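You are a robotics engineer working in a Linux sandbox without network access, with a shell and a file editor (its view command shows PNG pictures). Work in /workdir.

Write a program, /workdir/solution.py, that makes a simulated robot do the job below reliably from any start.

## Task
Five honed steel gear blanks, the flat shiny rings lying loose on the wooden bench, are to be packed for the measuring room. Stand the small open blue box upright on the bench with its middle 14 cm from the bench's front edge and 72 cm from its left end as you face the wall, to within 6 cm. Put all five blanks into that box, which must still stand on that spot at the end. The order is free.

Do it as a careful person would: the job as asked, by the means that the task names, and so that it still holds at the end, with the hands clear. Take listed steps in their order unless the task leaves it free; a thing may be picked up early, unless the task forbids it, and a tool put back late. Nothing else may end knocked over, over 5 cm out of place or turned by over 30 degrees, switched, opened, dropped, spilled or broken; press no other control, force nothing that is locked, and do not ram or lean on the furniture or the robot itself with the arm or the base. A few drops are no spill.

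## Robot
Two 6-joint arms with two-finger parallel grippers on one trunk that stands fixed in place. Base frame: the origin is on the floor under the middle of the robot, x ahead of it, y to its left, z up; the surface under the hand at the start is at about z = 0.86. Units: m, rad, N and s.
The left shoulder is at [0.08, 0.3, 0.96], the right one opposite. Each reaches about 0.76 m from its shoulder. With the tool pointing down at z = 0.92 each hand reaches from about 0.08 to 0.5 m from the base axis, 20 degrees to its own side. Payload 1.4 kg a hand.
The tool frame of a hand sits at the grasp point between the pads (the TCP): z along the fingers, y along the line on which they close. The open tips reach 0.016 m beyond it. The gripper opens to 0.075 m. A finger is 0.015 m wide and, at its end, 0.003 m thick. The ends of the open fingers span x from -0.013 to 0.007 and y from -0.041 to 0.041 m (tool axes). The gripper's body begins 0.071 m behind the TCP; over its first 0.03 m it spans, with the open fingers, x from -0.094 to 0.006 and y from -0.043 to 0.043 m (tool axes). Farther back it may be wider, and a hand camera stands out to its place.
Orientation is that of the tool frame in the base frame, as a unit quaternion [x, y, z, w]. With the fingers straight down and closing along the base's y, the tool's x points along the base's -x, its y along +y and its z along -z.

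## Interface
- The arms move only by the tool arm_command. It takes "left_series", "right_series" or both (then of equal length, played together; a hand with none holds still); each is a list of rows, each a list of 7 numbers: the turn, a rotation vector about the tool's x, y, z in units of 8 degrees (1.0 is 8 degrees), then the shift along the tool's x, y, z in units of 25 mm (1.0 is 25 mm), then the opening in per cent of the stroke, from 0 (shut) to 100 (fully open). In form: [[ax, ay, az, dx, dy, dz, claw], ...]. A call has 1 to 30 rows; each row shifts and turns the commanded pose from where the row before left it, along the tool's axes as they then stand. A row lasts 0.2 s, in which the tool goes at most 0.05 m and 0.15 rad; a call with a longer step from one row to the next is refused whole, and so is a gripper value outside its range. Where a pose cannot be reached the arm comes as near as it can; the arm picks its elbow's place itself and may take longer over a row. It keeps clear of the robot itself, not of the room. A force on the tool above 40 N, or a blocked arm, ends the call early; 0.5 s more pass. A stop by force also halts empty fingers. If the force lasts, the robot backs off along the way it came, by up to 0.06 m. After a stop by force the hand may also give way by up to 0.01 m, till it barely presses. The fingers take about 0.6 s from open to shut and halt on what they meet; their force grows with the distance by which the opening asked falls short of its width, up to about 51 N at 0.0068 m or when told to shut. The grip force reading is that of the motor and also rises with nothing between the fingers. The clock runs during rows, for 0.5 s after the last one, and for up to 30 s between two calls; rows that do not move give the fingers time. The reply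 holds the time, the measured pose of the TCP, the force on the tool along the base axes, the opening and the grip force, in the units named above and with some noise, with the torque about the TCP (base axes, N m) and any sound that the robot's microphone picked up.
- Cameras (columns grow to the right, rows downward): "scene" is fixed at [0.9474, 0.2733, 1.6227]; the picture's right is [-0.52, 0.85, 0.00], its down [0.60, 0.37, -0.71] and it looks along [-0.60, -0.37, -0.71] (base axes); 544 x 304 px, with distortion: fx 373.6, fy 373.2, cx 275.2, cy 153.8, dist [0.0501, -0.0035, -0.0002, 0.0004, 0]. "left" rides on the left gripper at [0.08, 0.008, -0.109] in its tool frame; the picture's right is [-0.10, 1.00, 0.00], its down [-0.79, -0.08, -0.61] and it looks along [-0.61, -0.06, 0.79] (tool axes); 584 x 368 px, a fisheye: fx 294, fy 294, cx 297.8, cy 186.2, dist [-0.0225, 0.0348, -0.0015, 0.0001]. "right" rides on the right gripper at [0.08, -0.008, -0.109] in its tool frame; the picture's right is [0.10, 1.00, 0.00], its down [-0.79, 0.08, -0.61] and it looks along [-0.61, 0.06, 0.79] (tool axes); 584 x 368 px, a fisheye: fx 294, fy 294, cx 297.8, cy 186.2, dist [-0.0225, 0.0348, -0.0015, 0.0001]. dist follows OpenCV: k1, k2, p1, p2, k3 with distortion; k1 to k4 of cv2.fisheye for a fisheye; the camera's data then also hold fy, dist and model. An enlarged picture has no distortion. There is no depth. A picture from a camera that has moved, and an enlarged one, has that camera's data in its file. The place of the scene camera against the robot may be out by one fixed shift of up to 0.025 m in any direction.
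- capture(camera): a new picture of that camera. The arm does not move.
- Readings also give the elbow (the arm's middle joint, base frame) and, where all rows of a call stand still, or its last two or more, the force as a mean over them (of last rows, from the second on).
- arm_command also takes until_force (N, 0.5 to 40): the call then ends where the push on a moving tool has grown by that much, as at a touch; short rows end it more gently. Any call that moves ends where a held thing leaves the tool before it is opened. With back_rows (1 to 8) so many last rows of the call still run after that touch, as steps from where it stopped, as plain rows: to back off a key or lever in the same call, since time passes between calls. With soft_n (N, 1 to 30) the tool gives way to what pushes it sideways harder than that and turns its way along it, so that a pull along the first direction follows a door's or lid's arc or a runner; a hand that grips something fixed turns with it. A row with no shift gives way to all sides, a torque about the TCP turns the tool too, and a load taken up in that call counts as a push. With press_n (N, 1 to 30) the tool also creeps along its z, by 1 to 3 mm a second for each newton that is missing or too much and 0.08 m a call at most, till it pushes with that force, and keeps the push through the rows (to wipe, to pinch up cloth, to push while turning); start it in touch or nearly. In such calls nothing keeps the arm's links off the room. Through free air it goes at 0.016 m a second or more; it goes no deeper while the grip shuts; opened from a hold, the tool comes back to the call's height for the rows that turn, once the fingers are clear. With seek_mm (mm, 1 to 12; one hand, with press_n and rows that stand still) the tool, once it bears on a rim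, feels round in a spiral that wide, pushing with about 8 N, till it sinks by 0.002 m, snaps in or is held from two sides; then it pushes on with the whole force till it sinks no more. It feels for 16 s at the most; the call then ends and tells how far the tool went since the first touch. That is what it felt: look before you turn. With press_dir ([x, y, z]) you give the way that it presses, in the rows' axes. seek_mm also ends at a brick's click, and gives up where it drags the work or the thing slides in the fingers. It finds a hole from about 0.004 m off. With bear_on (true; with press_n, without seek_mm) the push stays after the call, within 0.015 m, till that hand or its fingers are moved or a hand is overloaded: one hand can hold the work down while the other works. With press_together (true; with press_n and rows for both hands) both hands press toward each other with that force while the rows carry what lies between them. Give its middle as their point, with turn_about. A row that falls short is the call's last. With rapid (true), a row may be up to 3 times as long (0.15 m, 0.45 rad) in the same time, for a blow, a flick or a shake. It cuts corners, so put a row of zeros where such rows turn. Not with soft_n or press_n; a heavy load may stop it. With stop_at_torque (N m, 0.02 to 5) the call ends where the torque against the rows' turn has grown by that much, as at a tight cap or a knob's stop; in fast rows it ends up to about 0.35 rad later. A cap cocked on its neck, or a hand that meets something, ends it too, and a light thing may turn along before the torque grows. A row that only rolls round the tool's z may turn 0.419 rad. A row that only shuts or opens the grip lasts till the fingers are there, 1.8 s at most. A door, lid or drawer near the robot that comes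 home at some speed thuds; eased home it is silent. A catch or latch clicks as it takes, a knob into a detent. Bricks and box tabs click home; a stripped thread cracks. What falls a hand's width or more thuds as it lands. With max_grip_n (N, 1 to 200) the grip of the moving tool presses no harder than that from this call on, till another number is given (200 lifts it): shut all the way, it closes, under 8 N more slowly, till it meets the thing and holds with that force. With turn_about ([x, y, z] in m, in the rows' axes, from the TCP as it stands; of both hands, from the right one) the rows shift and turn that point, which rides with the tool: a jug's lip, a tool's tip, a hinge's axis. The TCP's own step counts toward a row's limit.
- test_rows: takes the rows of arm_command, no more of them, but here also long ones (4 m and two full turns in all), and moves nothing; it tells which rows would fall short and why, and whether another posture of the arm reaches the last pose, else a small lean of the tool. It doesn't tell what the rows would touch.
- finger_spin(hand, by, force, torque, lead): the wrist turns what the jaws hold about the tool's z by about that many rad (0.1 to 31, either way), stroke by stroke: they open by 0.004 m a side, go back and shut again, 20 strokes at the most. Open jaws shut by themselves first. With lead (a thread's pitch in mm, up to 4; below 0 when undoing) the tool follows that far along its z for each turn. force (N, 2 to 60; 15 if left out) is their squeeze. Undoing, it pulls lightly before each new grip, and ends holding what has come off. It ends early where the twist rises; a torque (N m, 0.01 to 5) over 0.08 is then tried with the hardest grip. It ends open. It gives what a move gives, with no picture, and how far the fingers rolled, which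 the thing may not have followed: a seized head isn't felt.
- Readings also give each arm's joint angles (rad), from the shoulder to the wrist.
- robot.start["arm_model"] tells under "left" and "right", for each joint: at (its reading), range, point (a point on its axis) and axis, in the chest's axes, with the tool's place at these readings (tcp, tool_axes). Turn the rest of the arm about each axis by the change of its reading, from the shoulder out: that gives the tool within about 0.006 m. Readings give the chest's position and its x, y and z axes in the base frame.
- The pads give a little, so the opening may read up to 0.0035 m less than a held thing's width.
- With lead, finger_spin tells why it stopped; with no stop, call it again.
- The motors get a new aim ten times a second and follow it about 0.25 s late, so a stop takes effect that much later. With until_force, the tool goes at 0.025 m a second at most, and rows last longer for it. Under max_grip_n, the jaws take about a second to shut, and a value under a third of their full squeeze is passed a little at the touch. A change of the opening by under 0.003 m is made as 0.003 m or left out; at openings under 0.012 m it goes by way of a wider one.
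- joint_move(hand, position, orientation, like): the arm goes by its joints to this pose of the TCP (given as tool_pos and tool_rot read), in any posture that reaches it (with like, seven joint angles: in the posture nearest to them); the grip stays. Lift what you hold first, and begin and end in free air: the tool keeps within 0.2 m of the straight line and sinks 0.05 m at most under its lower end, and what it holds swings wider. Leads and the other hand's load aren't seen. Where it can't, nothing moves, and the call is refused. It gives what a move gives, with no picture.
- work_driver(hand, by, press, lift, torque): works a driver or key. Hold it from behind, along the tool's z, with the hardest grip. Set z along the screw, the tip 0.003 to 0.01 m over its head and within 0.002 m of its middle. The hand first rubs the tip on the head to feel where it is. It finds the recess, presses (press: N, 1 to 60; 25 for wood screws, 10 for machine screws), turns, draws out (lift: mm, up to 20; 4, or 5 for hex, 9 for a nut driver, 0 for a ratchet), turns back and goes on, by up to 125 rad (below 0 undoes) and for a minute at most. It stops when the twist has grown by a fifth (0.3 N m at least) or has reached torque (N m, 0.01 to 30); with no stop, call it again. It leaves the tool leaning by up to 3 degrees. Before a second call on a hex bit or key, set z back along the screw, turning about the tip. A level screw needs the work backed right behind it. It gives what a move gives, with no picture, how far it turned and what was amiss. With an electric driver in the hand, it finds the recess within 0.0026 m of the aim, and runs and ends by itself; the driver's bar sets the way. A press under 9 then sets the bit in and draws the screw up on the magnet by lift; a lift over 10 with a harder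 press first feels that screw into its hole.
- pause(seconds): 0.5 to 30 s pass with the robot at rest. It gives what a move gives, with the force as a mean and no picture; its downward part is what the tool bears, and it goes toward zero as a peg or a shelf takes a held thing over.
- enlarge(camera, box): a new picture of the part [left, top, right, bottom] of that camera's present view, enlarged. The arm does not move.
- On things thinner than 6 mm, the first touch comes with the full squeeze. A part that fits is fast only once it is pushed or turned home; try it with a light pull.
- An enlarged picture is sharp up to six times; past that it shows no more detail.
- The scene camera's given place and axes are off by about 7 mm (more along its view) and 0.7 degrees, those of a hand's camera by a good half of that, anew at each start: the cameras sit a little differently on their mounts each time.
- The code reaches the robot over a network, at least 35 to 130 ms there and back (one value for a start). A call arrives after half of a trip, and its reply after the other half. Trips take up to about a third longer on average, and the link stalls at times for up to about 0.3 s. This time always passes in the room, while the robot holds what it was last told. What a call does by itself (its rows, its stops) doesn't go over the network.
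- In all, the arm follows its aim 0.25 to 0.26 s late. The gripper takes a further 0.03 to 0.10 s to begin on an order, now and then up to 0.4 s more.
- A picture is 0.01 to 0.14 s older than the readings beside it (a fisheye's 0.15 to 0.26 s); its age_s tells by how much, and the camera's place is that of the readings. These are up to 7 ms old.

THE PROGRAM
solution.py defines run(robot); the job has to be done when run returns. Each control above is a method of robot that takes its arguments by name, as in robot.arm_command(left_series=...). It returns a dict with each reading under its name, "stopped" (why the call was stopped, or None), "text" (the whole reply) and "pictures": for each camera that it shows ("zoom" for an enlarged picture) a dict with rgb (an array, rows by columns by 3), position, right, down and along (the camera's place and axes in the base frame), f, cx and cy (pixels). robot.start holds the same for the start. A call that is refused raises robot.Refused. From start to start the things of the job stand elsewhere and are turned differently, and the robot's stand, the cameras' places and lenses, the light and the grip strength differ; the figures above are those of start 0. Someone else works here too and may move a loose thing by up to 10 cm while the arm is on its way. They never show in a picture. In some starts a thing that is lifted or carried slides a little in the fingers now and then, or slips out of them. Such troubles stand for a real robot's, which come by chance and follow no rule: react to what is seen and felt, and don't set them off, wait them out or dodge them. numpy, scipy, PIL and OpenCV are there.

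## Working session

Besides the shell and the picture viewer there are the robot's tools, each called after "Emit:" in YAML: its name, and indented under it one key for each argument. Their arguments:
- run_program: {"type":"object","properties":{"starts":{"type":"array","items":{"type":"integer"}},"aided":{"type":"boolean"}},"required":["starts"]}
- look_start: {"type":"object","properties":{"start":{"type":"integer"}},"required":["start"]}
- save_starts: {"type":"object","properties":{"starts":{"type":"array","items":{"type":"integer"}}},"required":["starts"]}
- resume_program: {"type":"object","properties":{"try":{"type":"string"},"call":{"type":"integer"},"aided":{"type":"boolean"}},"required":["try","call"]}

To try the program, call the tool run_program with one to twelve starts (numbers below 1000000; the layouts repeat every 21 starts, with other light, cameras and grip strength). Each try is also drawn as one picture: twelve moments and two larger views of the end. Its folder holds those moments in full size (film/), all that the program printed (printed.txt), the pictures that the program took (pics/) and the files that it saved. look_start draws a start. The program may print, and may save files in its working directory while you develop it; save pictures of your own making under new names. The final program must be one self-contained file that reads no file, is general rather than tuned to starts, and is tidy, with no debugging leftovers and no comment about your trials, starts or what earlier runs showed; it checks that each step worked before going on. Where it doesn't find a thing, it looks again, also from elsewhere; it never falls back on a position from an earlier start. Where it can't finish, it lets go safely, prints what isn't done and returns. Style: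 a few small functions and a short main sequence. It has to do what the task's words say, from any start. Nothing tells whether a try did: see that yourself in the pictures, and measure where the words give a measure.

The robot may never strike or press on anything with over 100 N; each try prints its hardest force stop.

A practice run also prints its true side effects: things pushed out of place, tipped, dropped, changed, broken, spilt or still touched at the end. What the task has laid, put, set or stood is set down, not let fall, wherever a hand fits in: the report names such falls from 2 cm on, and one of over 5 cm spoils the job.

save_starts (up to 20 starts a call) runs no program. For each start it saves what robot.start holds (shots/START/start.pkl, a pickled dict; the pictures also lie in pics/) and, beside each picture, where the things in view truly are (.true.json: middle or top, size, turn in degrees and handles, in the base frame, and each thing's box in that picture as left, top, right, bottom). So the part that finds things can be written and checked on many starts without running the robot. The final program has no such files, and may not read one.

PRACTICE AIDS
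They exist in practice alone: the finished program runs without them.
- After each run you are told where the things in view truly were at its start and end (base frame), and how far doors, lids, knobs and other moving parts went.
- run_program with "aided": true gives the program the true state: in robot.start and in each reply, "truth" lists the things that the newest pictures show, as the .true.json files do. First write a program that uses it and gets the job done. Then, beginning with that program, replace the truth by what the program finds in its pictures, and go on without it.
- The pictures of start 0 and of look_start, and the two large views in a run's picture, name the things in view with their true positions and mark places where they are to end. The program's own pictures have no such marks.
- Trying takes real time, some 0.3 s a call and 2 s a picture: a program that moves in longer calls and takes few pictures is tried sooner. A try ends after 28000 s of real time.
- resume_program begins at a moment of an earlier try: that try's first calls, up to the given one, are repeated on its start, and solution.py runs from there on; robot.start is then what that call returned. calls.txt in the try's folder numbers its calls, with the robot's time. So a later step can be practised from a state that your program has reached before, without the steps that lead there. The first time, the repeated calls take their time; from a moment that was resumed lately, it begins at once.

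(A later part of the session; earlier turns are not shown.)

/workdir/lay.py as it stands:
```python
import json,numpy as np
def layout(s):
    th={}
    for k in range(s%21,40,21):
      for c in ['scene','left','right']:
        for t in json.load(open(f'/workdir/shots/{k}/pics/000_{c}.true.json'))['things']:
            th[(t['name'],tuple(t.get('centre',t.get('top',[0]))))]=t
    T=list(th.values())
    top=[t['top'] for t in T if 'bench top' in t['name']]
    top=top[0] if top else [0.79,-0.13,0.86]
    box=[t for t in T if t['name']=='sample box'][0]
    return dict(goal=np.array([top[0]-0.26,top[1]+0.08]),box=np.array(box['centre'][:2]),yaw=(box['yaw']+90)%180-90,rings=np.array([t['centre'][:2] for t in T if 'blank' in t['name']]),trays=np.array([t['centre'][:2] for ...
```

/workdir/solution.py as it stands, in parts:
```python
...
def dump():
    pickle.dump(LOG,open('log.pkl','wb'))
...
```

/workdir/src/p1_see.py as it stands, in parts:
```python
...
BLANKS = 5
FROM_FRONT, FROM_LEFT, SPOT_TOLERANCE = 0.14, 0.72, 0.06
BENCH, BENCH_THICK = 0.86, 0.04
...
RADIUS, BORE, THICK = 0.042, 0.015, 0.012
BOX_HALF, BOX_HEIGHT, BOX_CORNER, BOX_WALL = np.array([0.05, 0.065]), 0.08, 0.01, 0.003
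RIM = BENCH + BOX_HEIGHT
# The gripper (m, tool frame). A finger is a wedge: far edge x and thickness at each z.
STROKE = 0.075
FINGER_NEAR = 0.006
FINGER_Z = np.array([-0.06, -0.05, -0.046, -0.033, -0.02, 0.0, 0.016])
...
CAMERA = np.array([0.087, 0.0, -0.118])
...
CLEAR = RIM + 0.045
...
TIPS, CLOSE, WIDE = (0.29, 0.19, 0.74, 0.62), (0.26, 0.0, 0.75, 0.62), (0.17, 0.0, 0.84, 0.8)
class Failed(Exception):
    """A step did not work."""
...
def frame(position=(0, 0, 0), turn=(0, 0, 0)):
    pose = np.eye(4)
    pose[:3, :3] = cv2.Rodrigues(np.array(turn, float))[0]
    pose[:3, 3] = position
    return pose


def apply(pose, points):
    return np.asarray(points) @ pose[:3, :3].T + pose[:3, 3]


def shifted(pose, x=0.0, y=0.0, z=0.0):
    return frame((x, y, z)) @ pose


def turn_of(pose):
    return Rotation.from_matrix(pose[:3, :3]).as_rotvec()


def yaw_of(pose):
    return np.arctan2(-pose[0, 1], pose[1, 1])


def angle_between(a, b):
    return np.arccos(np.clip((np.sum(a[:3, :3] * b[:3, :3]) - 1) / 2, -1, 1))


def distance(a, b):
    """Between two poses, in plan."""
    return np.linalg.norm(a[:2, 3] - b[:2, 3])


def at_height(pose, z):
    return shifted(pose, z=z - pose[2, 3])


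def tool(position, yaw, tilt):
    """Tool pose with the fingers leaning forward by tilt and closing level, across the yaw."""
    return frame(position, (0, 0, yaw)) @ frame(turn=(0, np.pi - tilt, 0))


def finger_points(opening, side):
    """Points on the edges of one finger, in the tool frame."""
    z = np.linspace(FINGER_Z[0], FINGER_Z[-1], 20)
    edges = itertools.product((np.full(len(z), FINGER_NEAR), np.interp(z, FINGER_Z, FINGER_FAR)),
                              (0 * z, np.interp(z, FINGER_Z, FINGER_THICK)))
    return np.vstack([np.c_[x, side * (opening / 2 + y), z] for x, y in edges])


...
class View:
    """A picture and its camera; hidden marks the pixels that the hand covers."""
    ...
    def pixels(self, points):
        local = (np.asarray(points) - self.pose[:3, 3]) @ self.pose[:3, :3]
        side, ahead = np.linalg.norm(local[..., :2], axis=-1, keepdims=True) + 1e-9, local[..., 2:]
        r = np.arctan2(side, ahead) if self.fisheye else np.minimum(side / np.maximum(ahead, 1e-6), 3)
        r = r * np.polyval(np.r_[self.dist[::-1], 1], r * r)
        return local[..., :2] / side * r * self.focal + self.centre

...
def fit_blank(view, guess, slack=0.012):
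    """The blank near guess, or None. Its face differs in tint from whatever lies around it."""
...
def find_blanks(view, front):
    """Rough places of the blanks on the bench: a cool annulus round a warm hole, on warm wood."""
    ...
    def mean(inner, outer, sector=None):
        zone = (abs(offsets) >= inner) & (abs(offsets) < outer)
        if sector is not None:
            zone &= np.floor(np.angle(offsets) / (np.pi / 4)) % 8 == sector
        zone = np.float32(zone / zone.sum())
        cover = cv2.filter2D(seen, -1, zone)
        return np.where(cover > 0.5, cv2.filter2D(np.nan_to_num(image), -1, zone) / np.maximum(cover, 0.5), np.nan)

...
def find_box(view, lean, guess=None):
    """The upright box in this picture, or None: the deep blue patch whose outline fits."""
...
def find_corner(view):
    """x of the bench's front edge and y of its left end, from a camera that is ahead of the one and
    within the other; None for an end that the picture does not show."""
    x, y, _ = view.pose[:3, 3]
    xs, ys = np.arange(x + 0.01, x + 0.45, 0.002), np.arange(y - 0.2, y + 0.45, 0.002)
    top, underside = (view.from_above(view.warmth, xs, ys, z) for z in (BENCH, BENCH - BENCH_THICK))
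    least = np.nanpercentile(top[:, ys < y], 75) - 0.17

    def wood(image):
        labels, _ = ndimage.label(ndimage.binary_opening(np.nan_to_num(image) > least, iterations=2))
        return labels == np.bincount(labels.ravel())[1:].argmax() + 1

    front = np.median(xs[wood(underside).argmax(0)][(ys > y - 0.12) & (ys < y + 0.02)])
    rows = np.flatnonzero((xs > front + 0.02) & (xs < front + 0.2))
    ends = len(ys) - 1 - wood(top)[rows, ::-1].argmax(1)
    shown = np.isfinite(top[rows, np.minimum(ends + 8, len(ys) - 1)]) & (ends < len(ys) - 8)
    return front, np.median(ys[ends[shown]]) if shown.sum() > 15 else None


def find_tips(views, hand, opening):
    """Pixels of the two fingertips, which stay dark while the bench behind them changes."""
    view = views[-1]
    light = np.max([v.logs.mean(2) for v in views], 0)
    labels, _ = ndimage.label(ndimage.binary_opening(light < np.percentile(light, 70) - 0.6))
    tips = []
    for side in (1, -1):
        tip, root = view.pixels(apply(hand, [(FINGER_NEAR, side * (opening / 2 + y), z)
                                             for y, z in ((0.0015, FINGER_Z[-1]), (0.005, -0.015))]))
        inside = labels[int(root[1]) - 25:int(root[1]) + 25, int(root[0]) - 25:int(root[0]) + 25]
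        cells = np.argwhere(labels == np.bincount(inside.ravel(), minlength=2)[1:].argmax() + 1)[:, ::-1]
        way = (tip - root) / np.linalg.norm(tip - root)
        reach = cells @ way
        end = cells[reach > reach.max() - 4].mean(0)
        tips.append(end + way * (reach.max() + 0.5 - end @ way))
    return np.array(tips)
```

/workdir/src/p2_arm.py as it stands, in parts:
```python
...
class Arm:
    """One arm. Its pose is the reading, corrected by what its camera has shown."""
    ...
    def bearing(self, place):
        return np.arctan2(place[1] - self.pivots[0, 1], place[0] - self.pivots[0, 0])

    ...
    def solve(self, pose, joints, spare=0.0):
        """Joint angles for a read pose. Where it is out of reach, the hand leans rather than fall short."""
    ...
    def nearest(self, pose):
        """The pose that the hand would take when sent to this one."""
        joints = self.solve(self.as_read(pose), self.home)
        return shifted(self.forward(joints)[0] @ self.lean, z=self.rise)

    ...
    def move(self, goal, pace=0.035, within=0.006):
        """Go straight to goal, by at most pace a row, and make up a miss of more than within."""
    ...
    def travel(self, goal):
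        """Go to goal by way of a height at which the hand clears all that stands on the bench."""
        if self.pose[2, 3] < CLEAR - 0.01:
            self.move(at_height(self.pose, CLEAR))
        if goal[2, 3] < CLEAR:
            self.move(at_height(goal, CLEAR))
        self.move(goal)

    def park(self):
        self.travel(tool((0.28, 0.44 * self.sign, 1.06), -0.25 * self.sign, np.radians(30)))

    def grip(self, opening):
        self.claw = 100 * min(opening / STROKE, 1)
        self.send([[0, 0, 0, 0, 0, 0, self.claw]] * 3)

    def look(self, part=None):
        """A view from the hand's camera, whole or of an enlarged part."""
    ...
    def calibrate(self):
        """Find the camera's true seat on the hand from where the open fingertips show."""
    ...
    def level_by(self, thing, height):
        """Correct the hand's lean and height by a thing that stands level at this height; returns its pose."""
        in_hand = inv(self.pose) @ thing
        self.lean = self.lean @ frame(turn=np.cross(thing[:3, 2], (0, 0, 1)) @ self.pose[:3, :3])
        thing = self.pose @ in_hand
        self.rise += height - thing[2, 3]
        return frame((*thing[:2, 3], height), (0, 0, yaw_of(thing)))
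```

View /workdir/viz/a.png

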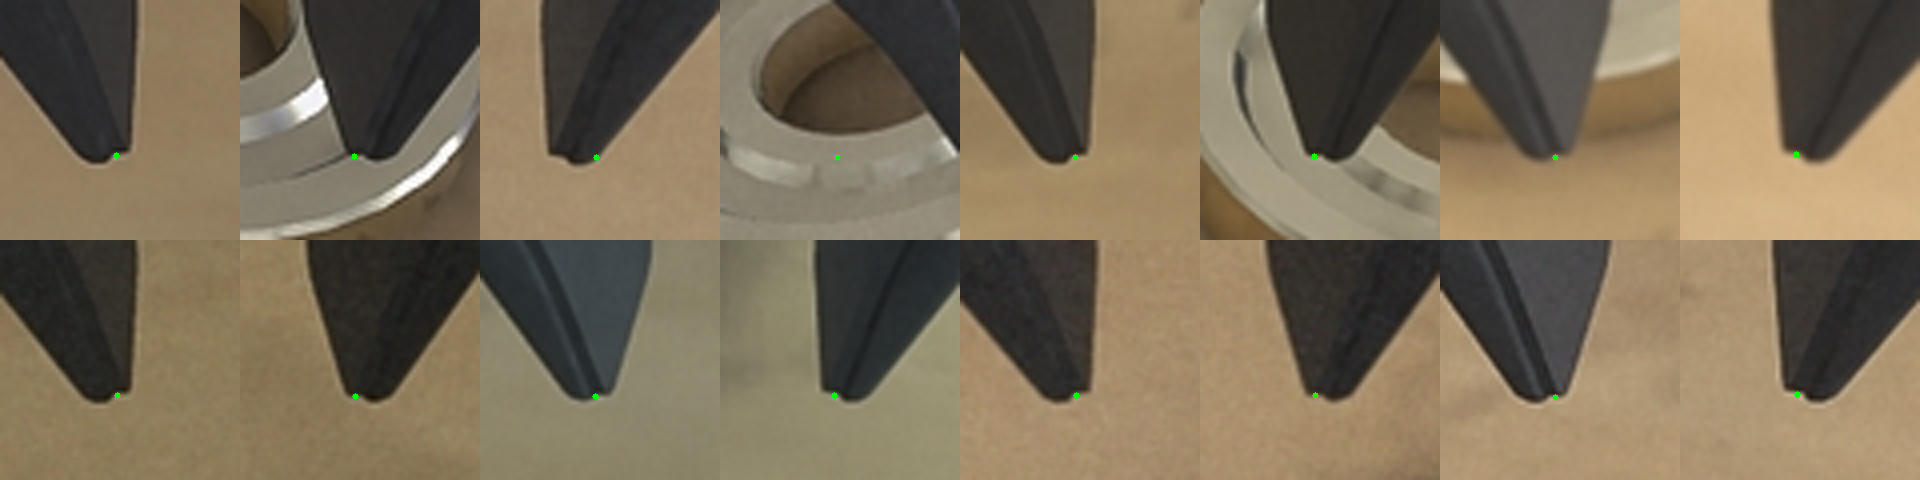

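```bash
cd /workdir && python - <<'E'
s=open('src/p1_see.py').read()
a=s.index("def find_tips");
s=s[:a]+'''def find_tips(views, hand, opening):
    """Pixels of the two fingertips, which stay dark while the bench behind them changes."""
    light = np.max([view.logs.mean(2) for view in views], 0)
    labels, _ = ndimage.label(ndimage.binary_opening(light < np.percentile(light, 70) - 0.6))
    tips = []
    for side in (1, -1):
        u, v = views[-1].pixels(apply(hand, (FINGER_NEAR, side * (opening / 2 + 0.005), -0.015))).astype(int)
        finger = np.bincount(labels[v - 25:v + 25, u - 25:u + 25].ravel(), minlength=2)[1:].argmax() + 1
        rows, columns = np.nonzero(labels == finger)
        end = rows < rows.min(initial=len(light)) + 6
        tips.append((columns[end].mean(), rows[end].mean() - 3.5))
    return np.array(tips)
'''
s=s.replace("""    front = np.median(xs[wood(underside).argmax(0)][(ys > y - 0.12) & (ys < y + 0.02)])
""","""    front = np.median(xs[wood(underside).argmax(0)][(ys > y - 0.12) & (ys < y + 0.02)])
""")
open('src/p1_see.py','w').write(s)
E
cat > src/p3_job.py <<'E'


# ---------------------------------------------------------------- choosing a grasp

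def tilt_of(pose):
    """How far the fingers lean toward the side that faces away from the camera."""
    return np.arctan2(-pose[2, 0], -pose[2, 2])


def hand_points(opening):
    body = itertools.product((-0.094, -0.045, 0.006), (-0.05, 0, 0.05), (-0.071,))
    camera = CAMERA + 0.022 * np.array(list(itertools.product((-1, 0, 1), repeat=3)))
    return np.vstack([finger_points(opening, 1), finger_points(opening, -1), list(body), camera])


def gap_to_box(points, box):
    local = abs(apply(inv(box), points) - (0, 0, BOX_HEIGHT / 2)) - (*BOX_HALF, BOX_HEIGHT / 2)
    return (np.linalg.norm(np.maximum(local, 0), axis=1) + np.minimum(local.max(1), 0)).min()


def gap_to_blanks(points, blanks):
    return min((np.maximum(np.linalg.norm(points[:, :2] - blank[:2, 3], axis=1) - RADIUS,
                           points[:, 2] - blank[2, 3]).min() for blank in blanks), default=1.0)


def box_gap(box, blanks):
    return min((gap_to_box([blank[:3, 3]], box) - RADIUS for blank in blanks), default=1.0)


def shortfall(arm, pose):
    """How badly the arm misses this pose (rad, with 1 cm counting as 0.1)."""
    got = arm.nearest(pose)
    return angle_between(got, pose) + 10 * np.linalg.norm(got[:3, 3] - pose[:3, 3])


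def blank_grasp(blank, yaw, tilt, side):
    """One finger in the bore and the other outside the rim on this side, the tips just off the bench."""
    height = FINGER_NEAR * np.sin(tilt) + FINGER_Z[-1] * np.cos(tilt) + 0.001 - THICK
    return frame(blank[:3, 3], (0, 0, yaw)) @ tool((-0.005, side * 0.0265, height), 0, tilt)


def box_grasp(box, yaw, tilt, side):
    """The fingers astride the middle of the wall that runs along the yaw on this side."""
    quarters = round((yaw - yaw_of(box)) / (np.pi / 2))
    across = BOX_HALF[1 - quarters % 2] - BOX_WALL / 2
    height = BOX_HEIGHT - 0.024 + FINGER_NEAR * np.sin(tilt) + FINGER_Z[-1] * np.cos(tilt)
    return box @ frame(turn=(0, 0, quarters * np.pi / 2)) @ tool((-0.005, side * across, height), 0, tilt)


def stack_pose(box, level, held, side):
    """The hand's pose, with a blank held so, to lay it on the stack, and the steepest tilt that fits there.

    The blank lies off the middle to leave room for the outer finger."""
    depth = BOX_HEIGHT - BOX_WALL - level * THICK
    steepest = np.arctan(0.04 / max(depth, 0.04))
    yaw = (yaw_of(box) + np.pi / 2) % np.pi - np.pi / 2
    pose = frame(box[:3, 3], (0, 0, yaw)) @ tool((0, -side * (0.0175 - 0.0022 * level), BOX_WALL + (level + 1) * THICK),
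                                                 0, min(tilt_of(inv(held)), steepest))
    return pose @ frame(-held[:3, 3]), steepest


def stacking_cost(arm, box, level, tilt, side):
    held = inv(blank_grasp(np.eye(4), 0, tilt, side))
    pose, steepest = stack_pose(box, level, held, side)
    got = arm.nearest(pose)
    return (10 * max(tilt_of(got) - steepest, 0) + 2 * np.arccos(min((got @ held)[2, 2], 1))
            + 50 * np.linalg.norm(got[:3, 3] - pose[:3, 3]) + shortfall(arm, at_height(pose, CLEAR)) / 2)


def picking_cost(arm, blank, grasp, box, blanks):
    pose = blank_grasp(blank, *grasp)
    points = apply(pose, hand_points(BLANK_OPENING))
    gap = min(gap_to_box(points, box), gap_to_blanks(points, [b for b in blanks if b is not blank]))
    return (10 * shortfall(arm, pose) + shortfall(arm, shifted(pose, z=0.04)) + 40 * max(0.02 - gap, 0)
            + abs(grasp[0] - arm.bearing(blank[:, 3]) / 2) / 4 + abs(grasp[1] - np.radians(24)) / 2)


def plan_pick(arms, wanted, box, blanks, laying_cost):
    """The easiest of the wanted blanks to pick and to lay: (cost, arm, blank, (yaw, tilt, side))."""
    plans = []
    for arm, tilt, side in itertools.product(arms, np.radians((22, 27, 32, 38, 45)), (1, -1)):
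        cost = laying_cost(arm, tilt, side)
        for blank in (b for b in wanted if b[1, 3] * arm.sign > -0.12):
            for yaw in arm.bearing(blank[:, 3]) / 2 + np.array((-0.8, -0.4, 0, 0.4, 0.8)):
                grasp = (yaw, tilt, side)
                plans.append((cost + picking_cost(arm, blank, grasp, box, blanks), arm, blank, grasp))
    return min(plans, key=lambda plan: plan[0])


def plan_box(arms, box, place):
    """How to take the box to this place, turned as squarely as one grasp allows: (arm, grasp, the box's goal)."""
    plans = []
    for arm, quarters, side, tilt in itertools.product(arms, range(4), (1, -1), np.radians((32, 40, 48, 55))):
        yaw = (yaw_of(box) + quarters * np.pi / 2 + np.pi) % (2 * np.pi) - np.pi
        if abs(yaw) > 1.5:
            continue
        pose = box_grasp(box, yaw, tilt, side)
        cost = 10 * shortfall(arm, pose) + 2 * shortfall(arm, shifted(pose, z=0.04)) + tilt / 4
        square = -((yaw_of(box) + np.pi / 2) % np.pi - np.pi / 2)
        for turn in (square, square - np.sign(square) * np.pi) + tuple(square - np.sign(square) * np.array((0.4, 0.8))):
            goal = frame((*place, BENCH), (0, 0, yaw_of(box) + turn))
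            swing = max(abs(yaw - arm.bearing(box[:, 3])), abs(yaw + turn - arm.bearing(place)))
            plans.append((cost + 10 * shortfall(arm, goal @ inv(box) @ pose) + 2 * abs(np.sin(yaw_of(goal)))
                          + swing / 4 + 5 * max(swing - 1.1, 0), arm, (yaw, tilt, side), goal))
    return min(plans, key=lambda plan: plan[0])[1:]


# ---------------------------------------------------------------- looking

def find_spot(arm):
    """The box's spot, measured from the bench's front left corner with the left hand's camera."""
    x, y = 0.32, 0.46
    for _ in range(5):
        arm.travel(tool((x, y, 1.02), 0.15, np.radians(15)))
        front, end = find_corner(arm.look())
        if end is not None and end - y < 0.18:
            return np.array([front + FROM_FRONT, end - FROM_LEFT])
        x, y = front, min(y + 0.12 if end is None else end - 0.12, 0.75)
    raise Failed("the bench's left end is not to be seen")


def blanks_in(view, front, known=()):
    """The known blanks and, after them, the further ones that this view shows."""
    blanks = list(known)
    for x, y in find_blanks(view, front):
        blank = fit_blank(view, frame((x, y, BENCH + THICK)))
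        if blank is not None and all(distance(blank, other) > 1.6 * RADIUS for other in blanks):
            blanks.append(blank)
    return blanks


def views_of_bench(robot, arms):
    """Pairs of views, from one place after another for as long as more are asked for."""
    for arm in arms:
        arm.park()
    yield [arm.look() for arm in arms]
    for x, y, yaw in ((0.32, 0.2, -0.3), (0.32, 0.33, 0.4), (0.45, 0.16, 0.0)):
        views = []
        for arm in arms:
            arm.travel(tool((x, y * arm.sign, 1.05), yaw * arm.sign, np.radians(33)))
            views.append(arm.look())
            arm.park()
        yield views


def survey(robot, arms, front, expected):
    """The box and the loose blanks, roughly; looks from elsewhere until as many show as expected."""
    blanks = []
    for views in views_of_bench(robot, arms):
        for view in views:
            blanks = blanks_in(view, front, blanks)
        if len(blanks) >= expected:
            break
    return [frame((*blank[:2, 3], BENCH + THICK)) for blank in blanks]


def sight_blank(arm, guess, front):
    """The blank nearest to guess as the hand's camera shows it now."""
    for part in (CLOSE, None):
        blanks = [b for b in blanks_in(arm.look(part), front) if distance(b, guess) < (0.04 if part else 0.14)]
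        if blanks:
            return arm.level_by(min(blanks, key=lambda b: distance(b, guess)), BENCH + THICK)
    raise Failed('a blank is no longer where it was seen')


def sight_box(arm, guess):
    """The box as the hand's camera shows it now."""
    for part in (WIDE, None):
        box = find_box(arm.look(part), 0.06, guess)
        if box is not None:
            return arm.level_by(box, BENCH)
    raise Failed('the box is no longer where it was seen')


def inspect_box(arms, guess):
    """Look at the box closely with the nearer hand."""
    arm = max(arms, key=lambda arm: arm.sign * guess[1, 3])
    yaw = arm.bearing(guess[:, 3])
    arm.travel(frame(guess[:3, 3], (0, 0, yaw)) @ tool((-0.11, 0, 0.15), 0, np.radians(33)))
    return arm, sight_box(arm, guess)


# ---------------------------------------------------------------- handling

def close_in(arm, thing, sight, grasp_of, above):
    """Bring the open hand over a thing, look until it is right above it, and go down. Returns the thing."""
    for _ in range(6):
        thing = sight(thing)
        goal = grasp_of(thing)
        if distance(arm.pose, goal) < 0.005 and arm.pose[2, 3] < goal[2, 3] + above + 0.008:
            arm.move(goal, pace=0.012, within=0.0015)
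            if abs(arm.pose[2, 3] - goal[2, 3]) > 0.005:
                raise Failed('the fingers came down on something')
            return thing
        if distance(arm.pose, goal) > 0.03:
            raise Failed('a thing has moved')
        arm.move(shifted(goal, z=above), pace=0.02, within=0.003)
    raise Failed('the hand does not settle over its aim')


def set_down(arm, goal, beyond):
    """Lower what the hand holds toward goal until something bears it; returns how far above goal that was."""
    for extra in (0, 0.012, 0.024):
        aim = shifted(goal, z=-beyond - extra)
        arm.move(aim, pace=0.01, within=np.inf)
        if arm.pose[2, 3] - aim[2, 3] > 0.004:
            break
    return arm.pose[2, 3] - goal[2, 3]


def release(arm):
    arm.grip(arm.opening + 0.009)
    arm.move(at_height(arm.pose, CLEAR), pace=0.015)


def carry_box(arm, box, grasp, goal):
    arm.claw = 100 * BOX_OPENING / STROKE
    arm.travel(at_height(box_grasp(box, *grasp), CLEAR + 0.01))
    box = sight_box(arm, box)
    arm.move(shifted(box_grasp(box, *grasp), z=0.045), within=0.003)
    box = close_in(arm, box, lambda guess: sight_box(arm, guess), lambda seen: box_grasp(seen, *grasp), 0.045)
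    arm.grip(0)
    start = arm.pose
    turn = (yaw_of(goal) - yaw_of(box) + np.pi / 2) % np.pi - np.pi / 2
    ends = [frame(goal[:3, 3], (0, 0, yaw_of(box) + turn + half * np.pi)) @ inv(box) @ start for half in (0, 1)]
    end = min(ends, key=lambda pose: shortfall(arm, pose))
    arm.move(shifted(start, z=0.03), pace=0.015)
    arm.move(shifted(start, x=(end[0, 3] - start[0, 3]) / 3, z=0.03), pace=0.025)
    arm.move(shifted(end, z=0.03), pace=0.025, within=0.004)
    set_down(arm, end, 0.006)
    release(arm)


def pick_blank(arm, blank, grasp, front):
    """Grip and lift a blank; returns its pose in the hand."""
    arm.claw = 100 * BLANK_OPENING / STROKE
    arm.travel(shifted(blank_grasp(blank, *grasp), z=0.09))
    blank = sight_blank(arm, blank, front)
    arm.move(shifted(blank_grasp(blank, *grasp), z=0.03), within=0.003)
    blank = close_in(arm, blank, lambda guess: sight_blank(arm, guess, front),
                     lambda seen: blank_grasp(seen, *grasp), 0.03)
    arm.grip(0)
    if not 0.022 < arm.opening < 0.036:
        raise Failed('the fingers did not close on a blank')
    held = inv(arm.pose) @ blank
    arm.move(shifted(arm.pose, z=0.03), pace=0.012)
    return sight_held(arm, held)


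def sight_held(arm, held):
    """How the blank now sits in the fingers."""
    if arm.opening < 0.015:
        raise Failed('a blank slipped out of the fingers')
    blank = fit_blank(arm.look(CLOSE), arm.pose @ held)
    return held if blank is None else inv(arm.pose) @ blank


def stack_blank(arm, held, side, box, level):
    """Carry the held blank low to the box, lift it over the rim and lay it on the stack."""
    goal = stack_pose(box, level, held, side)[0]
    away = (arm.pose @ held)[:2, 3] - box[:2, 3]
    if np.linalg.norm(away) > 0.19:
        arm.move(at_height(shifted(goal, *0.17 * away / np.linalg.norm(away)), arm.pose[2, 3]), pace=0.025)
    arm.move(at_height(arm.pose, CLEAR), pace=0.02)
    arm.move(at_height(shifted(goal, x=-0.04), CLEAR), pace=0.025)
    for _ in range(6):
        box, held = sight_box(arm, box), sight_held(arm, held)
        goal = stack_pose(box, level, held, side)[0]
        if distance(arm.pose, goal) < 0.004:
            break
        arm.move(at_height(goal, CLEAR - 0.008), pace=0.02, within=0.002)
    arm.move(at_height(goal, max(goal[2, 3] + 0.012, RIM + 0.005)), pace=0.012, within=0.003)
    arm.move(shifted(goal, z=0.012), pace=0.012, within=0.004)
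    short = set_down(arm, goal, 0.01)
    release(arm)
    return box


# ---------------------------------------------------------------- the job

def is_square(box):
    return abs(np.sin(yaw_of(box))) < 0.17


def run(robot):
    arms = [Arm(robot, 'left'), Arm(robot, 'right')]
    for arm in arms:
        arm.calibrate()
    arms[1].park()
    spot = find_spot(arms[0])
    front = spot[0] - FROM_FRONT
    blanks = survey(robot, arms, front, BLANKS)
    box = find_box(View(robot.capture(camera='scene')['pictures']['scene']), 0.02)
    for _ in range(4):
        arm, box = inspect_box(arms, box)
        if np.linalg.norm(box[:2, 3] - spot) < 0.045 and is_square(box):
            break
        places = [spot + (x, y) for x in np.arange(-0.02, 0.021, 0.005) for y in np.arange(-0.02, 0.021, 0.005)]
        place = min(places, key=lambda p: np.linalg.norm(p - spot - (-0.01, 0))
                    + 3 * max(0.025 - box_gap(frame((*p, BENCH)), blanks), 0))
        mover, grasp, goal = plan_box(arms, box, place)
        if mover is not arm:
            arm.park()
        carry_box(mover, box, grasp, goal)
        mover.park()
        box = goal
    for level in range(BLANKS):
        blanks = survey(robot, arms, front, BLANKS - level)
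        _, arm, blank, grasp = plan_pick(arms, blanks, box, blanks,
                                         lambda arm, tilt, side: stacking_cost(arm, box, level, tilt, side))
        held = pick_blank(arm, blank, grasp, front)
        box = stack_blank(arm, held, grasp[2], box, level)
    arm.park()
    inspect_box(arms, box)
    for arm in arms:
        arm.park()
E
python - <<'E'
s=open('/workdir/src/p1_see.py').read()
s=s.replace("STROKE = 0.075\n","STROKE, BLANK_OPENING, BOX_OPENING = 0.075, 0.046, 0.03\n")
open('/workdir/src/p1_see.py','w').write(s)
E
cat > src/p9_dev.py <<'E'


# ================================================================ development logging
import pickle, time, traceback
np.set_printoptions(precision=4, suppress=True, linewidth=200)
LOG, DEPTH, NOW = [], [0], {}


def _short(x):
    if isinstance(x, Arm):
        return x.side
    if isinstance(x, np.ndarray) and x.shape == (4, 4):
        if x[2, 2] < 0:
            return '<%.4f %.4f %.4f y%.1f t%.1f r%.1f>' % (*x[:3, 3], np.degrees(yaw_of(x)), np.degrees(tilt_of(x)), np.degrees(np.arcsin(x[2, 1])))
        return '[%.4f %.4f %.4f y%.1f n%.1f,%.1f]' % (*x[:3, 3], np.degrees(yaw_of(x)), *np.degrees(x[:2, 2]))
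    if isinstance(x, (list, tuple)):
        return '(' + ', '.join(map(_short, x)) + ')'
    if isinstance(x, float):
        return '%.4f' % x
    if isinstance(x, (int, np.ndarray, str, type(None), bool)):
        return str(x)
    return '.'


def _say(*a):
    with open('trace.txt', 'a') as f:
        print('%6.1f #%d' % (NOW.get('time', 0), NOW.get('calls', 0)), '  ' * DEPTH[0], *a, file=f)


def _trace(owner, name, after=None, enter=False):
    f = owner[name] if isinstance(owner, dict) else getattr(owner, name)

    def g(*a, **k):
        if enter:
            _say('>', name, _short(a))
        DEPTH[0] += 1
        try:
            r = f(*a, **k)
        except Failed as e:
            DEPTH[0] -= 1
            _say('FAILED', name, e)
            raise
        DEPTH[0] -= 1
        _say(name, after(r, *a) if after else _short(r))
        return r
    owner.__setitem__(name, g) if isinstance(owner, dict) else setattr(owner, name, g)


class _Spy:
    def __init__(self, robot):
        self._r, self.start, self.Refused = robot, robot.start, robot.Refused

    def __getattr__(self, name):
        def call(**k):
            r = getattr(self._r, name)(**k)
            NOW['calls'] = NOW.get('calls', 0) + 1
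            NOW.update({k: v for k, v in r.items() if k not in ('pictures',) and v is not None})
            if r.get('pictures'):
                NOW['pic'] = list(r['pictures'].values())[0]
                if k.get('camera') == 'scene':
                    LOG.append(dict(tag='scene', side='scene', pic=NOW['pic'], truth=r.get('truth')))
            if r.get('stopped') or 'out of reach' in r['text'] or 'sound' in r['text'].lower() or 'heard' in r['text'].lower():
                _say('TEXT', ' | '.join(l for l in r['text'].split('\n') if not l.startswith(('left_', 'right_', 'chest'))))
            return r
        return call


def _looked(view, arm, part=None):
    stack = [f.name for f in traceback.extract_stack() if f.name not in ('g', '_looked', '<listcomp>', '<lambda>')]
    LOG.append(dict(tag=stack[-1], side=arm.side, pic=NOW['pic'], cam=view.pose.copy(), hand=arm.pose, reading=arm.reading, opening=arm.opening,
                    truth=NOW.pop('truth', None), part=part, call=NOW['calls']))
    return 'L%d %s' % (len(LOG) - 1, part and 'zoom')


def _moved(r, arm, goal, *a):
    p = arm.pose
    return '%s %s miss %s %.1f F%s w%.4f' % (arm.side, _short(goal), ((p - goal)[:3, 3] * 1000).round(1), np.degrees(angle_between(p, goal)),
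                                           NOW[arm.side + '_contact_force'], arm.opening)


_trace(Arm, 'look', _looked)
_trace(Arm, 'move', _moved)
_trace(Arm, 'grip', lambda r, arm, w: 'w%.4f f%.1f' % (arm.opening, NOW[arm.side + '_finger_force']))
_trace(Arm, 'calibrate', lambda r, arm: 'CAL %s %s' % (arm.side, arm.camera - (0.08, 0.008 * arm.sign, -0.109)))
_trace(Arm, 'level_by', lambda r, arm, t, h: '%s lean %s rise %.4f' % (_short(t), np.degrees(turn_of(arm.lean)).round(1), arm.rise))
for _n in 'find_corner find_spot plan_pick plan_box survey set_down find_box'.split():
    if _n in globals():
        _trace(globals(), _n)
_trace(globals(), 'sight_held', lambda r, arm, h: 'in hand %s world %s' % (r[:3, 3], _short(arm.pose @ r)))
for _n in 'carry_box pick_blank stack_blank inspect_box'.split():
    if _n in globals():
        _trace(globals(), _n, enter=True)
_run = run


def run(robot):
    t = time.time()
    try:
        _run(_Spy(robot))
    except Exception:
        traceback.print_exc()
        print(traceback.format_exc()[-600:])
    finally:
        print('time', NOW.get('time'), 'calls', NOW.get('calls'), 'pictures', len(LOG))
        pickle.dump(LOG, open('log.pkl', 'wb'))
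E
cat > build.sh <<'E'
#!/bin/sh
cd /workdir
cat src/p1_see.py src/p2_arm.py src/p3_job.py > core.py
if [ "$1" = final ]; then cp core.py solution.py; else cat core.py src/p9_dev.py > solution.py; fi
python -c "import ast;ast.parse(open('solution.py').read())"
E
chmod +x build.sh && ./build.sh && cat > t_plan.py <<'E'
from core import *
import pickle,time,sys
from lay import layout
np.set_printoptions(precision=3,suppress=True,linewidth=170)
class R: pass
for s in range(21):
    r=R();r.start=pickle.load(open(f'shots/{s}/start.pkl','rb'));l=layout(s)
    arms=[Arm(r,'left'),Arm(r,'right')]
    if s==0:
        for a in arms:
            p=tool((0.28, 0.44 * a.sign, 1.06), -0.25 * a.sign, np.radians(30));print(shortfall(a,p),a.solve(p,a.home))
    box=frame((*l['box'],BENCH),(0,0,np.radians(l['yaw'])));blanks=[frame((*p,BENCH+THICK)) for p in l['rings']]
    place=l['goal']-(0.01,0);o=f"{s} yaw {l['yaw']:.0f} "
    t=time.time()
    for k in range(3):
        a,g,goal=plan_box(arms,box,place);P=box_grasp(box,*g)
        o+='[%s y%.0f t%.0f s%d -> %.0f sf %.2f %.2f]'%(a.side[0],*np.degrees(g[:2]),g[2],np.degrees(yaw_of(goal)),shortfall(a,P),shortfall(a,goal@inv(box)@P));box=goal
        if is_square(box):break
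    o+=' %.1fs'%(time.time()-t);t=time.time()
    for level in range(5):
        c,a,b,g=plan_pick(arms,blanks,box,blanks,lambda arm,tilt,side:stacking_cost(arm,box,level,tilt,side))
        o+=' (%s y%.0f t%.0f s%d c%.2f/%.2f)'%(a.side[0],*np.degrees(g[:2]),g[2],c,stacking_cost(a,box,level,g[1],g[2]));blanks=[x for x in blanks if x is not b]
    print(o,'%.1fs'%(time.time()-t))
E
time python t_plan.py
```

```text
1.0319376877789637e-06 [-0.709 -0.195  1.695  1.321  1.149 -0.889]
5.734291405424443e-06 [-0.709 -0.195  1.695  1.321  1.149 -0.89 ]
0 yaw 7 [r y7 t40 s-1 -> -0 sf 0.00 0.00] 0.5s (r y21 t22 s1 c0.02/0.00) (r y1 t22 s-1 c0.02/0.00) (r y1 t22 s-1 c0.02/0.00) (l y-9 t38 s1 c0.16/0.04) (l y-4 t38 s1 c0.16/0.03) 3.2s
1 yaw 23 [r y23 t48 s1 -> -0 sf 0.00 0.00] 0.6s (r y4 t27 s1 c0.03/0.00) (r y1 t27 s-1 c0.03/0.00) (l y-3 t32 s1 c0.12/0.05) (l y-12 t32 s1 c0.11/0.04) (l y-5 t32 s1 c0.11/0.04) 4.4s
2 yaw -90 [r y0 t40 s-1 -> -0 sf 0.00 0.00] 0.2s (r y7 t22 s-1 c0.02/0.00) (r y9 t22 s-1 c0.02/0.00) (l y-12 t22 s1 c0.02/0.00) (l y-1 t22 s1 c0.02/0.00) (l y-3 t22 s1 c0.02/0.00) 2.9s
3 yaw -36 [r y-36 t55 s-1 -> -0 sf 0.00 0.00] 0.6s (r y7 t22 s1 c0.02/0.00) (r y3 t22 s-1 c0.02/0.00) (l y-14 t27 s1 c0.05/0.02) (l y-10 t27 s1 c0.04/0.01) (l y-5 t22 s1 c0.06/0.05) 3.7s
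4 yaw -90 [r y0 t48 s-1 -> -0 sf 0.00 0.00] 0.3s (r y6 t22 s-1 c0.02/0.00) (r y8 t22 s-1 c0.02/0.00) (l y-12 t22 s1 c0.02/0.00) (l y-0 t22 s1 c0.02/0.00) (l y-9 t22 s1 c0.02/0.00) 3.8s
5 yaw 11 [r y11 t48 s-1 -> -0 sf 0.00 0.00] 0.5s (l y5 t22 s1 c0.02/0.00) (l y-10 t22 s1 c0.02/0.00) (r y6 t22 s-1 c0.02/0.00) (l y2 t22 s1 c0.02/0.00) (r y4 t22 s-1 c0.02/0.00) 2.8s
6 yaw 37 [r y37 t40 s1 -> 0 sf 0.00 0.00] 0.6s (r y5 t22 s-1 c0.02/0.00) (r y7 t22 s-1 c0.02/0.00) (r y24 t22 s1 c0.02/0.00) (l y-2 t22 s1 c0.02/0.00) (l y-6 t22 s1 c0.02/0.00) 3.4s
7 yaw 88 [r y-2 t55 s-1 -> 180 sf 0.04 0.00] 0.3s (r y4 t27 s-1 c0.06/0.03) (r y11 t27 s-1 c0.05/0.03) (l y-10 t27 s1 c0.05/0.03) (l y-3 t27 s1 c0.05/0.02) (l y-10 t27 s1 c0.05/0.02) 3.2s
8 yaw -42 [r y-42 t55 s-1 -> -0 sf 0.00 0.00] 0.6s (r y-1 t22 s-1 c0.02/0.00) (r y24 t22 s-1 c0.02/0.00) (r y5 t22 s-1 c0.02/0.00) (l y-5 t32 s1 c0.12/0.05) (l y-8 t32 s1 c0.12/0.05) 3.3s
9 yaw -29 [r y61 t55 s1 -> -0 sf 0.00 0.00] 0.6s (r y1 t22 s-1 c0.02/0.00) (r y7 t22 s-1 c0.02/0.00) (l y-1 t22 s1 c0.02/0.00) (l y-5 t22 s1 c0.02/0.00) (l y-11 t22 s1 c0.02/0.00) 2.7s
10 yaw -76 [l y-76 t55 s-1 -> -0 sf 0.00 0.00] 0.5s (r y5 t22 s-1 c0.02/0.00) (r y5 t22 s1 c0.02/0.00) (l y-4 t27 s1 c0.05/0.02) (l y0 t27 s1 c0.04/0.01) (l y-14 t22 s1 c0.06/0.05) 4.1s
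11 yaw -89 [l y1 t48 s1 -> -180 sf 0.00 0.00] 0.2s (l y2 t22 s1 c0.02/0.00) (l y-5 t22 s1 c0.02/0.00) (l y4 t22 s-1 c0.02/0.00) (r y4 t32 s-1 c0.12/0.05) (r y9 t32 s-1 c0.12/0.05) 2.7s
12 yaw 1 [r y1 t48 s-1 -> -0 sf 0.00 0.00] 0.3s (r y-5 t22 s1 c0.02/0.00) (r y-6 t22 s-1 c0.02/0.00) (l y-9 t27 s1 c0.05/0.02) (l y-8 t27 s1 c0.04/0.01) (l y-14 t22 s1 c0.06/0.05) 4.5s
13 yaw 68 [r y68 t40 s1 -> 0 sf 0.00 0.00] 0.4s (r y7 t27 s-1 c0.03/0.00) (r y4 t27 s-1 c0.03/0.00) (l y-11 t32 s1 c0.12/0.05) (l y-2 t32 s1 c0.11/0.04) (l y0 t32 s1 c0.11/0.04) 4.1s
14 yaw 61 [r y61 t55 s1 -> -0 sf 0.00 0.00] 0.4s (l y0 t27 s-1 c0.03/0.00) (l y2 t27 s-1 c0.03/0.00) (l y-5 t27 s1 c0.03/0.00) (r y5 t32 s-1 c0.11/0.04) (r y8 t32 s-1 c0.11/0.04) 3.3s
15 yaw -7 [l y-7 t55 s1 -> -0 sf 0.00 0.00] 0.5s (l y1 t27 s-1 c0.03/0.00) (l y-1 t27 s1 c0.03/0.00) (l y-7 t27 s1 c0.03/0.00) (r y3 t32 s-1 c0.11/0.04) (r y9 t32 s-1 c0.11/0.04) 3.0s
16 yaw 26 [r y26 t48 s1 -> -0 sf 0.00 0.00] 0.9s (r y1 t22 s1 c0.02/0.00) (r y20 t27 s-1 c0.04/0.00) (r y3 t32 s-1 c0.07/0.00) (l y-5 t32 s1 c0.12/0.05) (l y-8 t32 s1 c0.12/0.05) 3.6s
17 yaw 18 [r y18 t40 s-1 -> -0 sf 0.00 0.00] 0.4s (l y-7 t27 s1 c0.03/0.00) (l y2 t27 s1 c0.03/0.00) (l y-24 t27 s1 c0.03/0.00) (l y1 t27 s1 c0.03/0.00) (r y2 t32 s-1 c0.11/0.04) 3.7s
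18 yaw 62 [r y62 t32 s1 -> -0 sf 0.00 0.00] 0.4s (r y0 t22 s-1 c0.02/0.00) (r y-0 t22 s-1 c0.02/0.00) (l y-8 t22 s1 c0.02/0.00) (l y-1 t22 s1 c0.02/0.00) (l y-2 t22 s1 c0.02/0.00) 2.8s
19 yaw -85 [r y5 t55 s-1 -> -0 sf 0.00 0.00] 0.5s (r y-1 t22 s-1 c0.02/0.00) (r y12 t22 s-1 c0.02/0.00) (l y-11 t22 s1 c0.02/0.00) (l y-1 t22 s1 c0.02/0.00) (l y-2 t22 s1 c0.02/0.00) 2.5s
20 yaw -90 [r y0 t55 s-1 -> -0 sf 0.00 0.00] 0.3s (l y-12 t22 s1 c0.02/0.00) (l y-1 t22 s1 c0.02/0.00) (r y-1 t22 s-1 c0.02/0.00) (r y9 t22 s-1 c0.02/0.00) (l y-3 t22 s1 c0.02/0.00) 2.8s
real	1m21.266s
user	1m19.991s
sys	0m0.127s
```

Emit:
run_program:
  starts: [2]
  aided: true

```text
start 2: the program ran to its end; ended at 59 s after 41 calls; force stops 0; side effects: none; picture: runs/007_start2/film.png
truly, at the start (base frame, m): sample box middle [0.628, -0.05, 0.9], turned 90.0 degrees; checking bench top top [0.74, -0.08, 0.86], turned 90.0 degrees; honed gear blank middle [0.379, 0.269, 0.866], turned 90.0 degrees; honed gear blank middle [0.508, 0.28, 0.866], turned -160.0 degrees; honed gear blank middle [0.399, -0.191, 0.866], turned -22.0 degrees; honed gear blank middle [0.513, -0.18, 0.866], turned -86.0 degrees; honed gear blank middle [0.437, 0.129, 0.866], turned -160.0 degrees; green peg tray middle [0.688, -0.415, 0.893], turned -90.0 degrees; top bench drawer middle [0.546, -0.57, 0.71], slid to 0.0 (shut 0.0, open 0.42); blue peg tray middle [0.688, 0.255, 0.893], turned -90.0 degrees; sponge middle [0.688, 0.5, 0.876]
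truly, at the end (base frame, m): sample box middle [0.708, -0.101, 0.9], turned 90.0 degrees; checking bench top top [0.74, -0.08, 0.86], turned 90.0 degrees; honed gear blank middle [0.379, 0.269, 0.866], turned 90.0 degrees; honed gear blank middle [0.508, 0.28, 0.866], turned -160.0 degrees; honed gear blank middle [0.399, -0.191, 0.866], turned -22.0 degrees; honed gear blank middle [0.513, -0.18, 0.866], turned -86.0 degrees; honed gear blank middle [0.437, 0.129, 0.866], turned -160.0 degrees; gauge plunger middle [0.903, -0.08, 1.056], slid to -0.0 (shut 0.0, open 0.028); green peg tray middle [0.688, -0.415, 0.893], turned -90.0 degrees; demagnetiser switch middle [0.918, -0.412, 0.899], turned to 0.0 degrees (shut 0.0, open 90.0); parts scale middle [0.948, 0.16, 0.869], turned -90.0 degrees; blue peg tray middle [0.688, 0.255, 0.893], turned -90.0 degrees; sponge middle [0.688, 0.5, 0.876]
truly, parts that move: top bench drawer slides from 0 (shut) to 420 (open) mm: 0 at the start, 0 to 0 on the way, 0 at the end; gauge plunger slides from 0 (shut) to 28 (open) mm: -0 at the start, -0 to -0 on the way, -0 at the end; parts scale tare button slides from 0 (shut) to 2 (open) mm: -0 at the start, -0 to -0 on the way, -0 at the end; demagnetiser switch turns from 0 (shut) to 90 (open) degrees: 0 at the start, 0 to 0 on the way, 0 at the end
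Traceback (most recent call last):
  File "solution.py", line 866, in run
    _run(_Spy(robot))
    ~~~~^^^^^^^^^^^^^
  File "solution.py", line 755, in run
    carry_box(mover, box, grasp, goal)
    ~~~~~~~~~^^^^^^^^^^^^^^^^^^^^^^^^^
  File "solution.py", line 805, in g
    r = f(*a, **k)
  File "solution.py", line 672, in carry_box
    box = close_in(arm, box, lambda guess: sight_box(arm, guess), lambda seen: box_grasp(seen, *grasp), 0.045)
  File "solution.py", line 644, in close_in
    raise Failed('the fingers came down on something')
<run_path>.Failed: the fingers came down on something
Traceback (most recent call last):
  File "solution.py", line 866, in run
    _run(_Spy(robot))
    ~~~~^^^^^^^^^^^^^
  File "solution.py", line 755, in run
    carry_box(mover, box, grasp, goal)
    ~~~~~~~~~^^^^^^^^^^^^^^^^^^^^^^^^^
  File "solution.py", line 805, in g
    r = f(*a, **k)
  File "solution.py", line 672, in carry_box
    box = close_in(arm, box, lambda guess: sight_box(arm, guess), lambda seen: box_grasp(seen, *grasp), 0.045)
  File "solution.py", line 644, in close_in
    raise Failed('the fingers came down on something')
<run_path>.Failed: the fingers came down on something

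time 58.8 calls 41 pictures 15
```

```bash
cd /workdir && cut -c1-220 runs/007_start2/trace.txt; wc -l core.py
```

```text
   2.0 #1    move left <0.3072 0.2975 0.9850 y-0.5 t0.3 r-0.5> miss [-0.5 -0.8 -0.5] 0.1 F[1.1, -0.4, -0.6] w0.0750
   4.2 #2    move left <0.4200 0.3600 1.0000 y-0.0 t10.0 r0.0> miss [0.3 2.  1.2] 0.1 F[-4.5, -0.1, -2.1] w0.0750
   4.2 #3    look L0 zoom
   6.0 #4    move left <0.4200 0.4300 1.0000 y-0.0 t10.0 r0.0> miss [-0.2  0.1 -0.4] 0.4 F[-4.3, -1.7, -2.6] w0.0750
   6.0 #5    look L1 zoom
   6.0 #5  calibrate CAL left [-0.006   0.0003 -0.001 ]
   8.1 #6    move right <0.3980 -0.3027 0.9850 y-0.0 t0.3 r-0.3> miss [ 0.6 -0.6 -0.2] 0.2 F[-4.0, -0.2, -1.9] w0.0750
   9.7 #7    move right <0.4200 -0.3600 1.0000 y-0.0 t10.0 r0.0> miss [-0.1  0.9 -0.2] 0.3 F[0.9, 0.6, -1.5] w0.0750
   9.7 #8    look L2 zoom
  11.6 #9    move right <0.4200 -0.4300 1.0000 y-0.0 t10.0 r0.0> miss [0.3 0.2 0.5] 0.4 F[-4.8, 3.0, -2.1] w0.0750
  11.6 #10    look L3 zoom
  11.6 #10  calibrate CAL right [-0.0045 -0.0026  0.006 ]
  14.2 #11  move right <0.2800 -0.4400 1.0600 y14.3 t30.0 r0.0> miss [ 0.7 -0.4  0.9] 0.2 F[3.1, -0.5, 3.4] w0.0750
  16.2 #12    move left <0.3200 0.4600 1.0200 y8.6 t15.0 r0.0> miss [ 0.1 -1.8 -0.1] 0.3 F[3.4, 1.7, 3.7] w0.0750
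  16.2 #13    look L4 None
  16.2 #13    find_corner (0.3482, 0.7401)
  18.9 #14    move left <0.3482 0.6201 1.0200 y8.6 t15.0 r0.0> miss [-1.7  1.5  0. ] 2.1 F[-3.4, -5.6, -3.4] w0.0750
  18.9 #15    look L5 None
  18.9 #15    find_corner (0.3444, 0.7382)
  18.9 #15  find_spot [0.4844 0.0182]
  21.9 #16    move left <0.2800 0.4400 1.0600 y-14.3 t30.0 r0.0> miss [ 0.9 -0.3 -1.4] 0.2 F[1.3, 1.7, 1.4] w0.0750
  23.1 #17    move right <0.2800 -0.4400 1.0600 y14.3 t30.0 r0.0> miss [-0.9 -0.9  0.4] 0.3 F[2.0, 0.3, 2.1] w0.0750
  23.1 #18    look L6 None
  23.1 #19    look L7 None
  27.2 #20    move left <0.3200 0.2000 1.0500 y-17.2 t33.0 r0.0> miss [-1.5 -0.1 -1.9] 0.6 F[-2.3, 1.5, -1.9] w0.0750
  27.2 #21    look L8 None
  30.6 #22    move left <0.2800 0.4400 1.0600 y-14.3 t30.0 r0.0> miss [0.9 3.1 1.3] 0.9 F[-0.5, -1.7, -2.2] w0.0750
  34.0 #23    move right <0.3200 -0.2000 1.0500 y17.2 t33.0 r0.0> miss [-2.8  0.1 -2.8] 0.6 F[-1.8, -1.7, -3.8] w0.0750
  34.0 #24    look L9 None
  37.5 #25    move right <0.2800 -0.4400 1.0600 y14.3 t30.0 r0.0> miss [ 1.1 -2.   0. ] 0.7 F[-0.6, 2.7, -2.5] w0.0750
  37.5 #25  survey ([0.3810 0.2796 0.8720 y-0.0 n0.0,0.0], [0.4360 0.1386 0.8720 y-0.0 n0.0,0.0], [0.5133 0.2848 0.8720 y-0.0 n0.0,0.0], [0.4032 -0.1979 0.8720 y-0.0 n0.0,0.0], [0.5206 -0.2143 0.8720 y-0.0 n0.0,0.0])
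  37.5 #26  find_box [0.6157 -0.0612 0.8635 y89.7 n0.0,0.1]
  37.5 #26  > inspect_box ((left, right), [0.6157 -0.0612 0.8635 y89.7 n0.0,0.1])
  43.1 #27    move right <0.5147 -0.1046 1.0135 y23.2 t33.0 r0.0> miss [ 0.5 -0.2  3.6] 0.6 F[-4.2, -3.1, -2.4] w0.0750
  43.1 #28    look L11 zoom
  43.1 #28    find_box [0.6329 -0.0403 0.8678 y90.9 n-1.1,-1.1]
  43.1 #28    level_by [0.6329 -0.0403 0.8678 y90.9 n-1.1,-1.1] lean [ 0.5  1.4 -0.3] rise -0.0045
  43.1 #28  inspect_box (right, [0.6301 -0.0431 0.8600 y90.9 n0.0,0.0])
  43.1 #28  plan_box (right, (0.0160, 0.6981, -1), [0.4744 0.0082 0.8600 y180.0 n0.0,0.0])
  43.1 #28  > carry_box (right, [0.6301 -0.0431 0.8600 y90.9 n0.0,0.0], (0.0160, 0.6981, -1), [0.4744 0.0082 0.8600 y180.0 n0.0,0.0])
  47.8 #31    move right <0.6259 -0.0916 0.9950 y0.9 t40.0 r0.0> miss [1.4 1.2 4.4] 3.5 F[-5.8, -2.4, -0.5] w0.0301
  47.8 #32    look L12 zoom
  47.8 #32    find_box [0.7230 -0.0936 0.8885 y91.3 n-3.0,-2.0]
  47.8 #32    level_by [0.7230 -0.0936 0.8885 y91.3 n-3.0,-2.0] lean [ 1.9  4.4 -1.6] rise -0.0284
  51.1 #34    move right <0.7133 -0.1461 0.9771 y1.4 t40.0 r0.0> miss [-2.8 -0.5 -0.3] 13.0 F[-1.2, -0.1, 0.4] w0.0301
  51.1 #35    look L13 zoom
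  51.1 #35    find_box [0.7101 -0.1061 0.8395 y90.5 n2.7,1.9]
  51.1 #35    level_by [0.7101 -0.1061 0.8395 y90.5 n2.7,1.9] lean [ 0.8  1.7 -0.2] rise -0.0094
  53.3 #36    move right <0.7119 -0.1503 0.9771 y0.6 t40.0 r0.0> miss [-0.7 -1.5 -2. ] 13.8 F[3.2, 1.9, 0.0] w0.0301
  53.3 #37    look L14 zoom
  53.3 #37    find_box [0.7175 -0.1023 0.8605 y90.3 n0.1,0.1]
  53.3 #37    level_by [0.7175 -0.1023 0.8605 y90.3 n0.1,0.1] lean [ 0.7  1.6 -0.1] rise -0.0101
  58.8 #41    move right <0.7128 -0.1506 0.9321 y0.3 t40.0 r0.0> miss [-20.2  -5.5  -8.1] 10.5 F[9.8, 2.5, 2.3] w0.0301
  58.8 #41  FAILED carry_box the fingers came down on something
767 core.py
```

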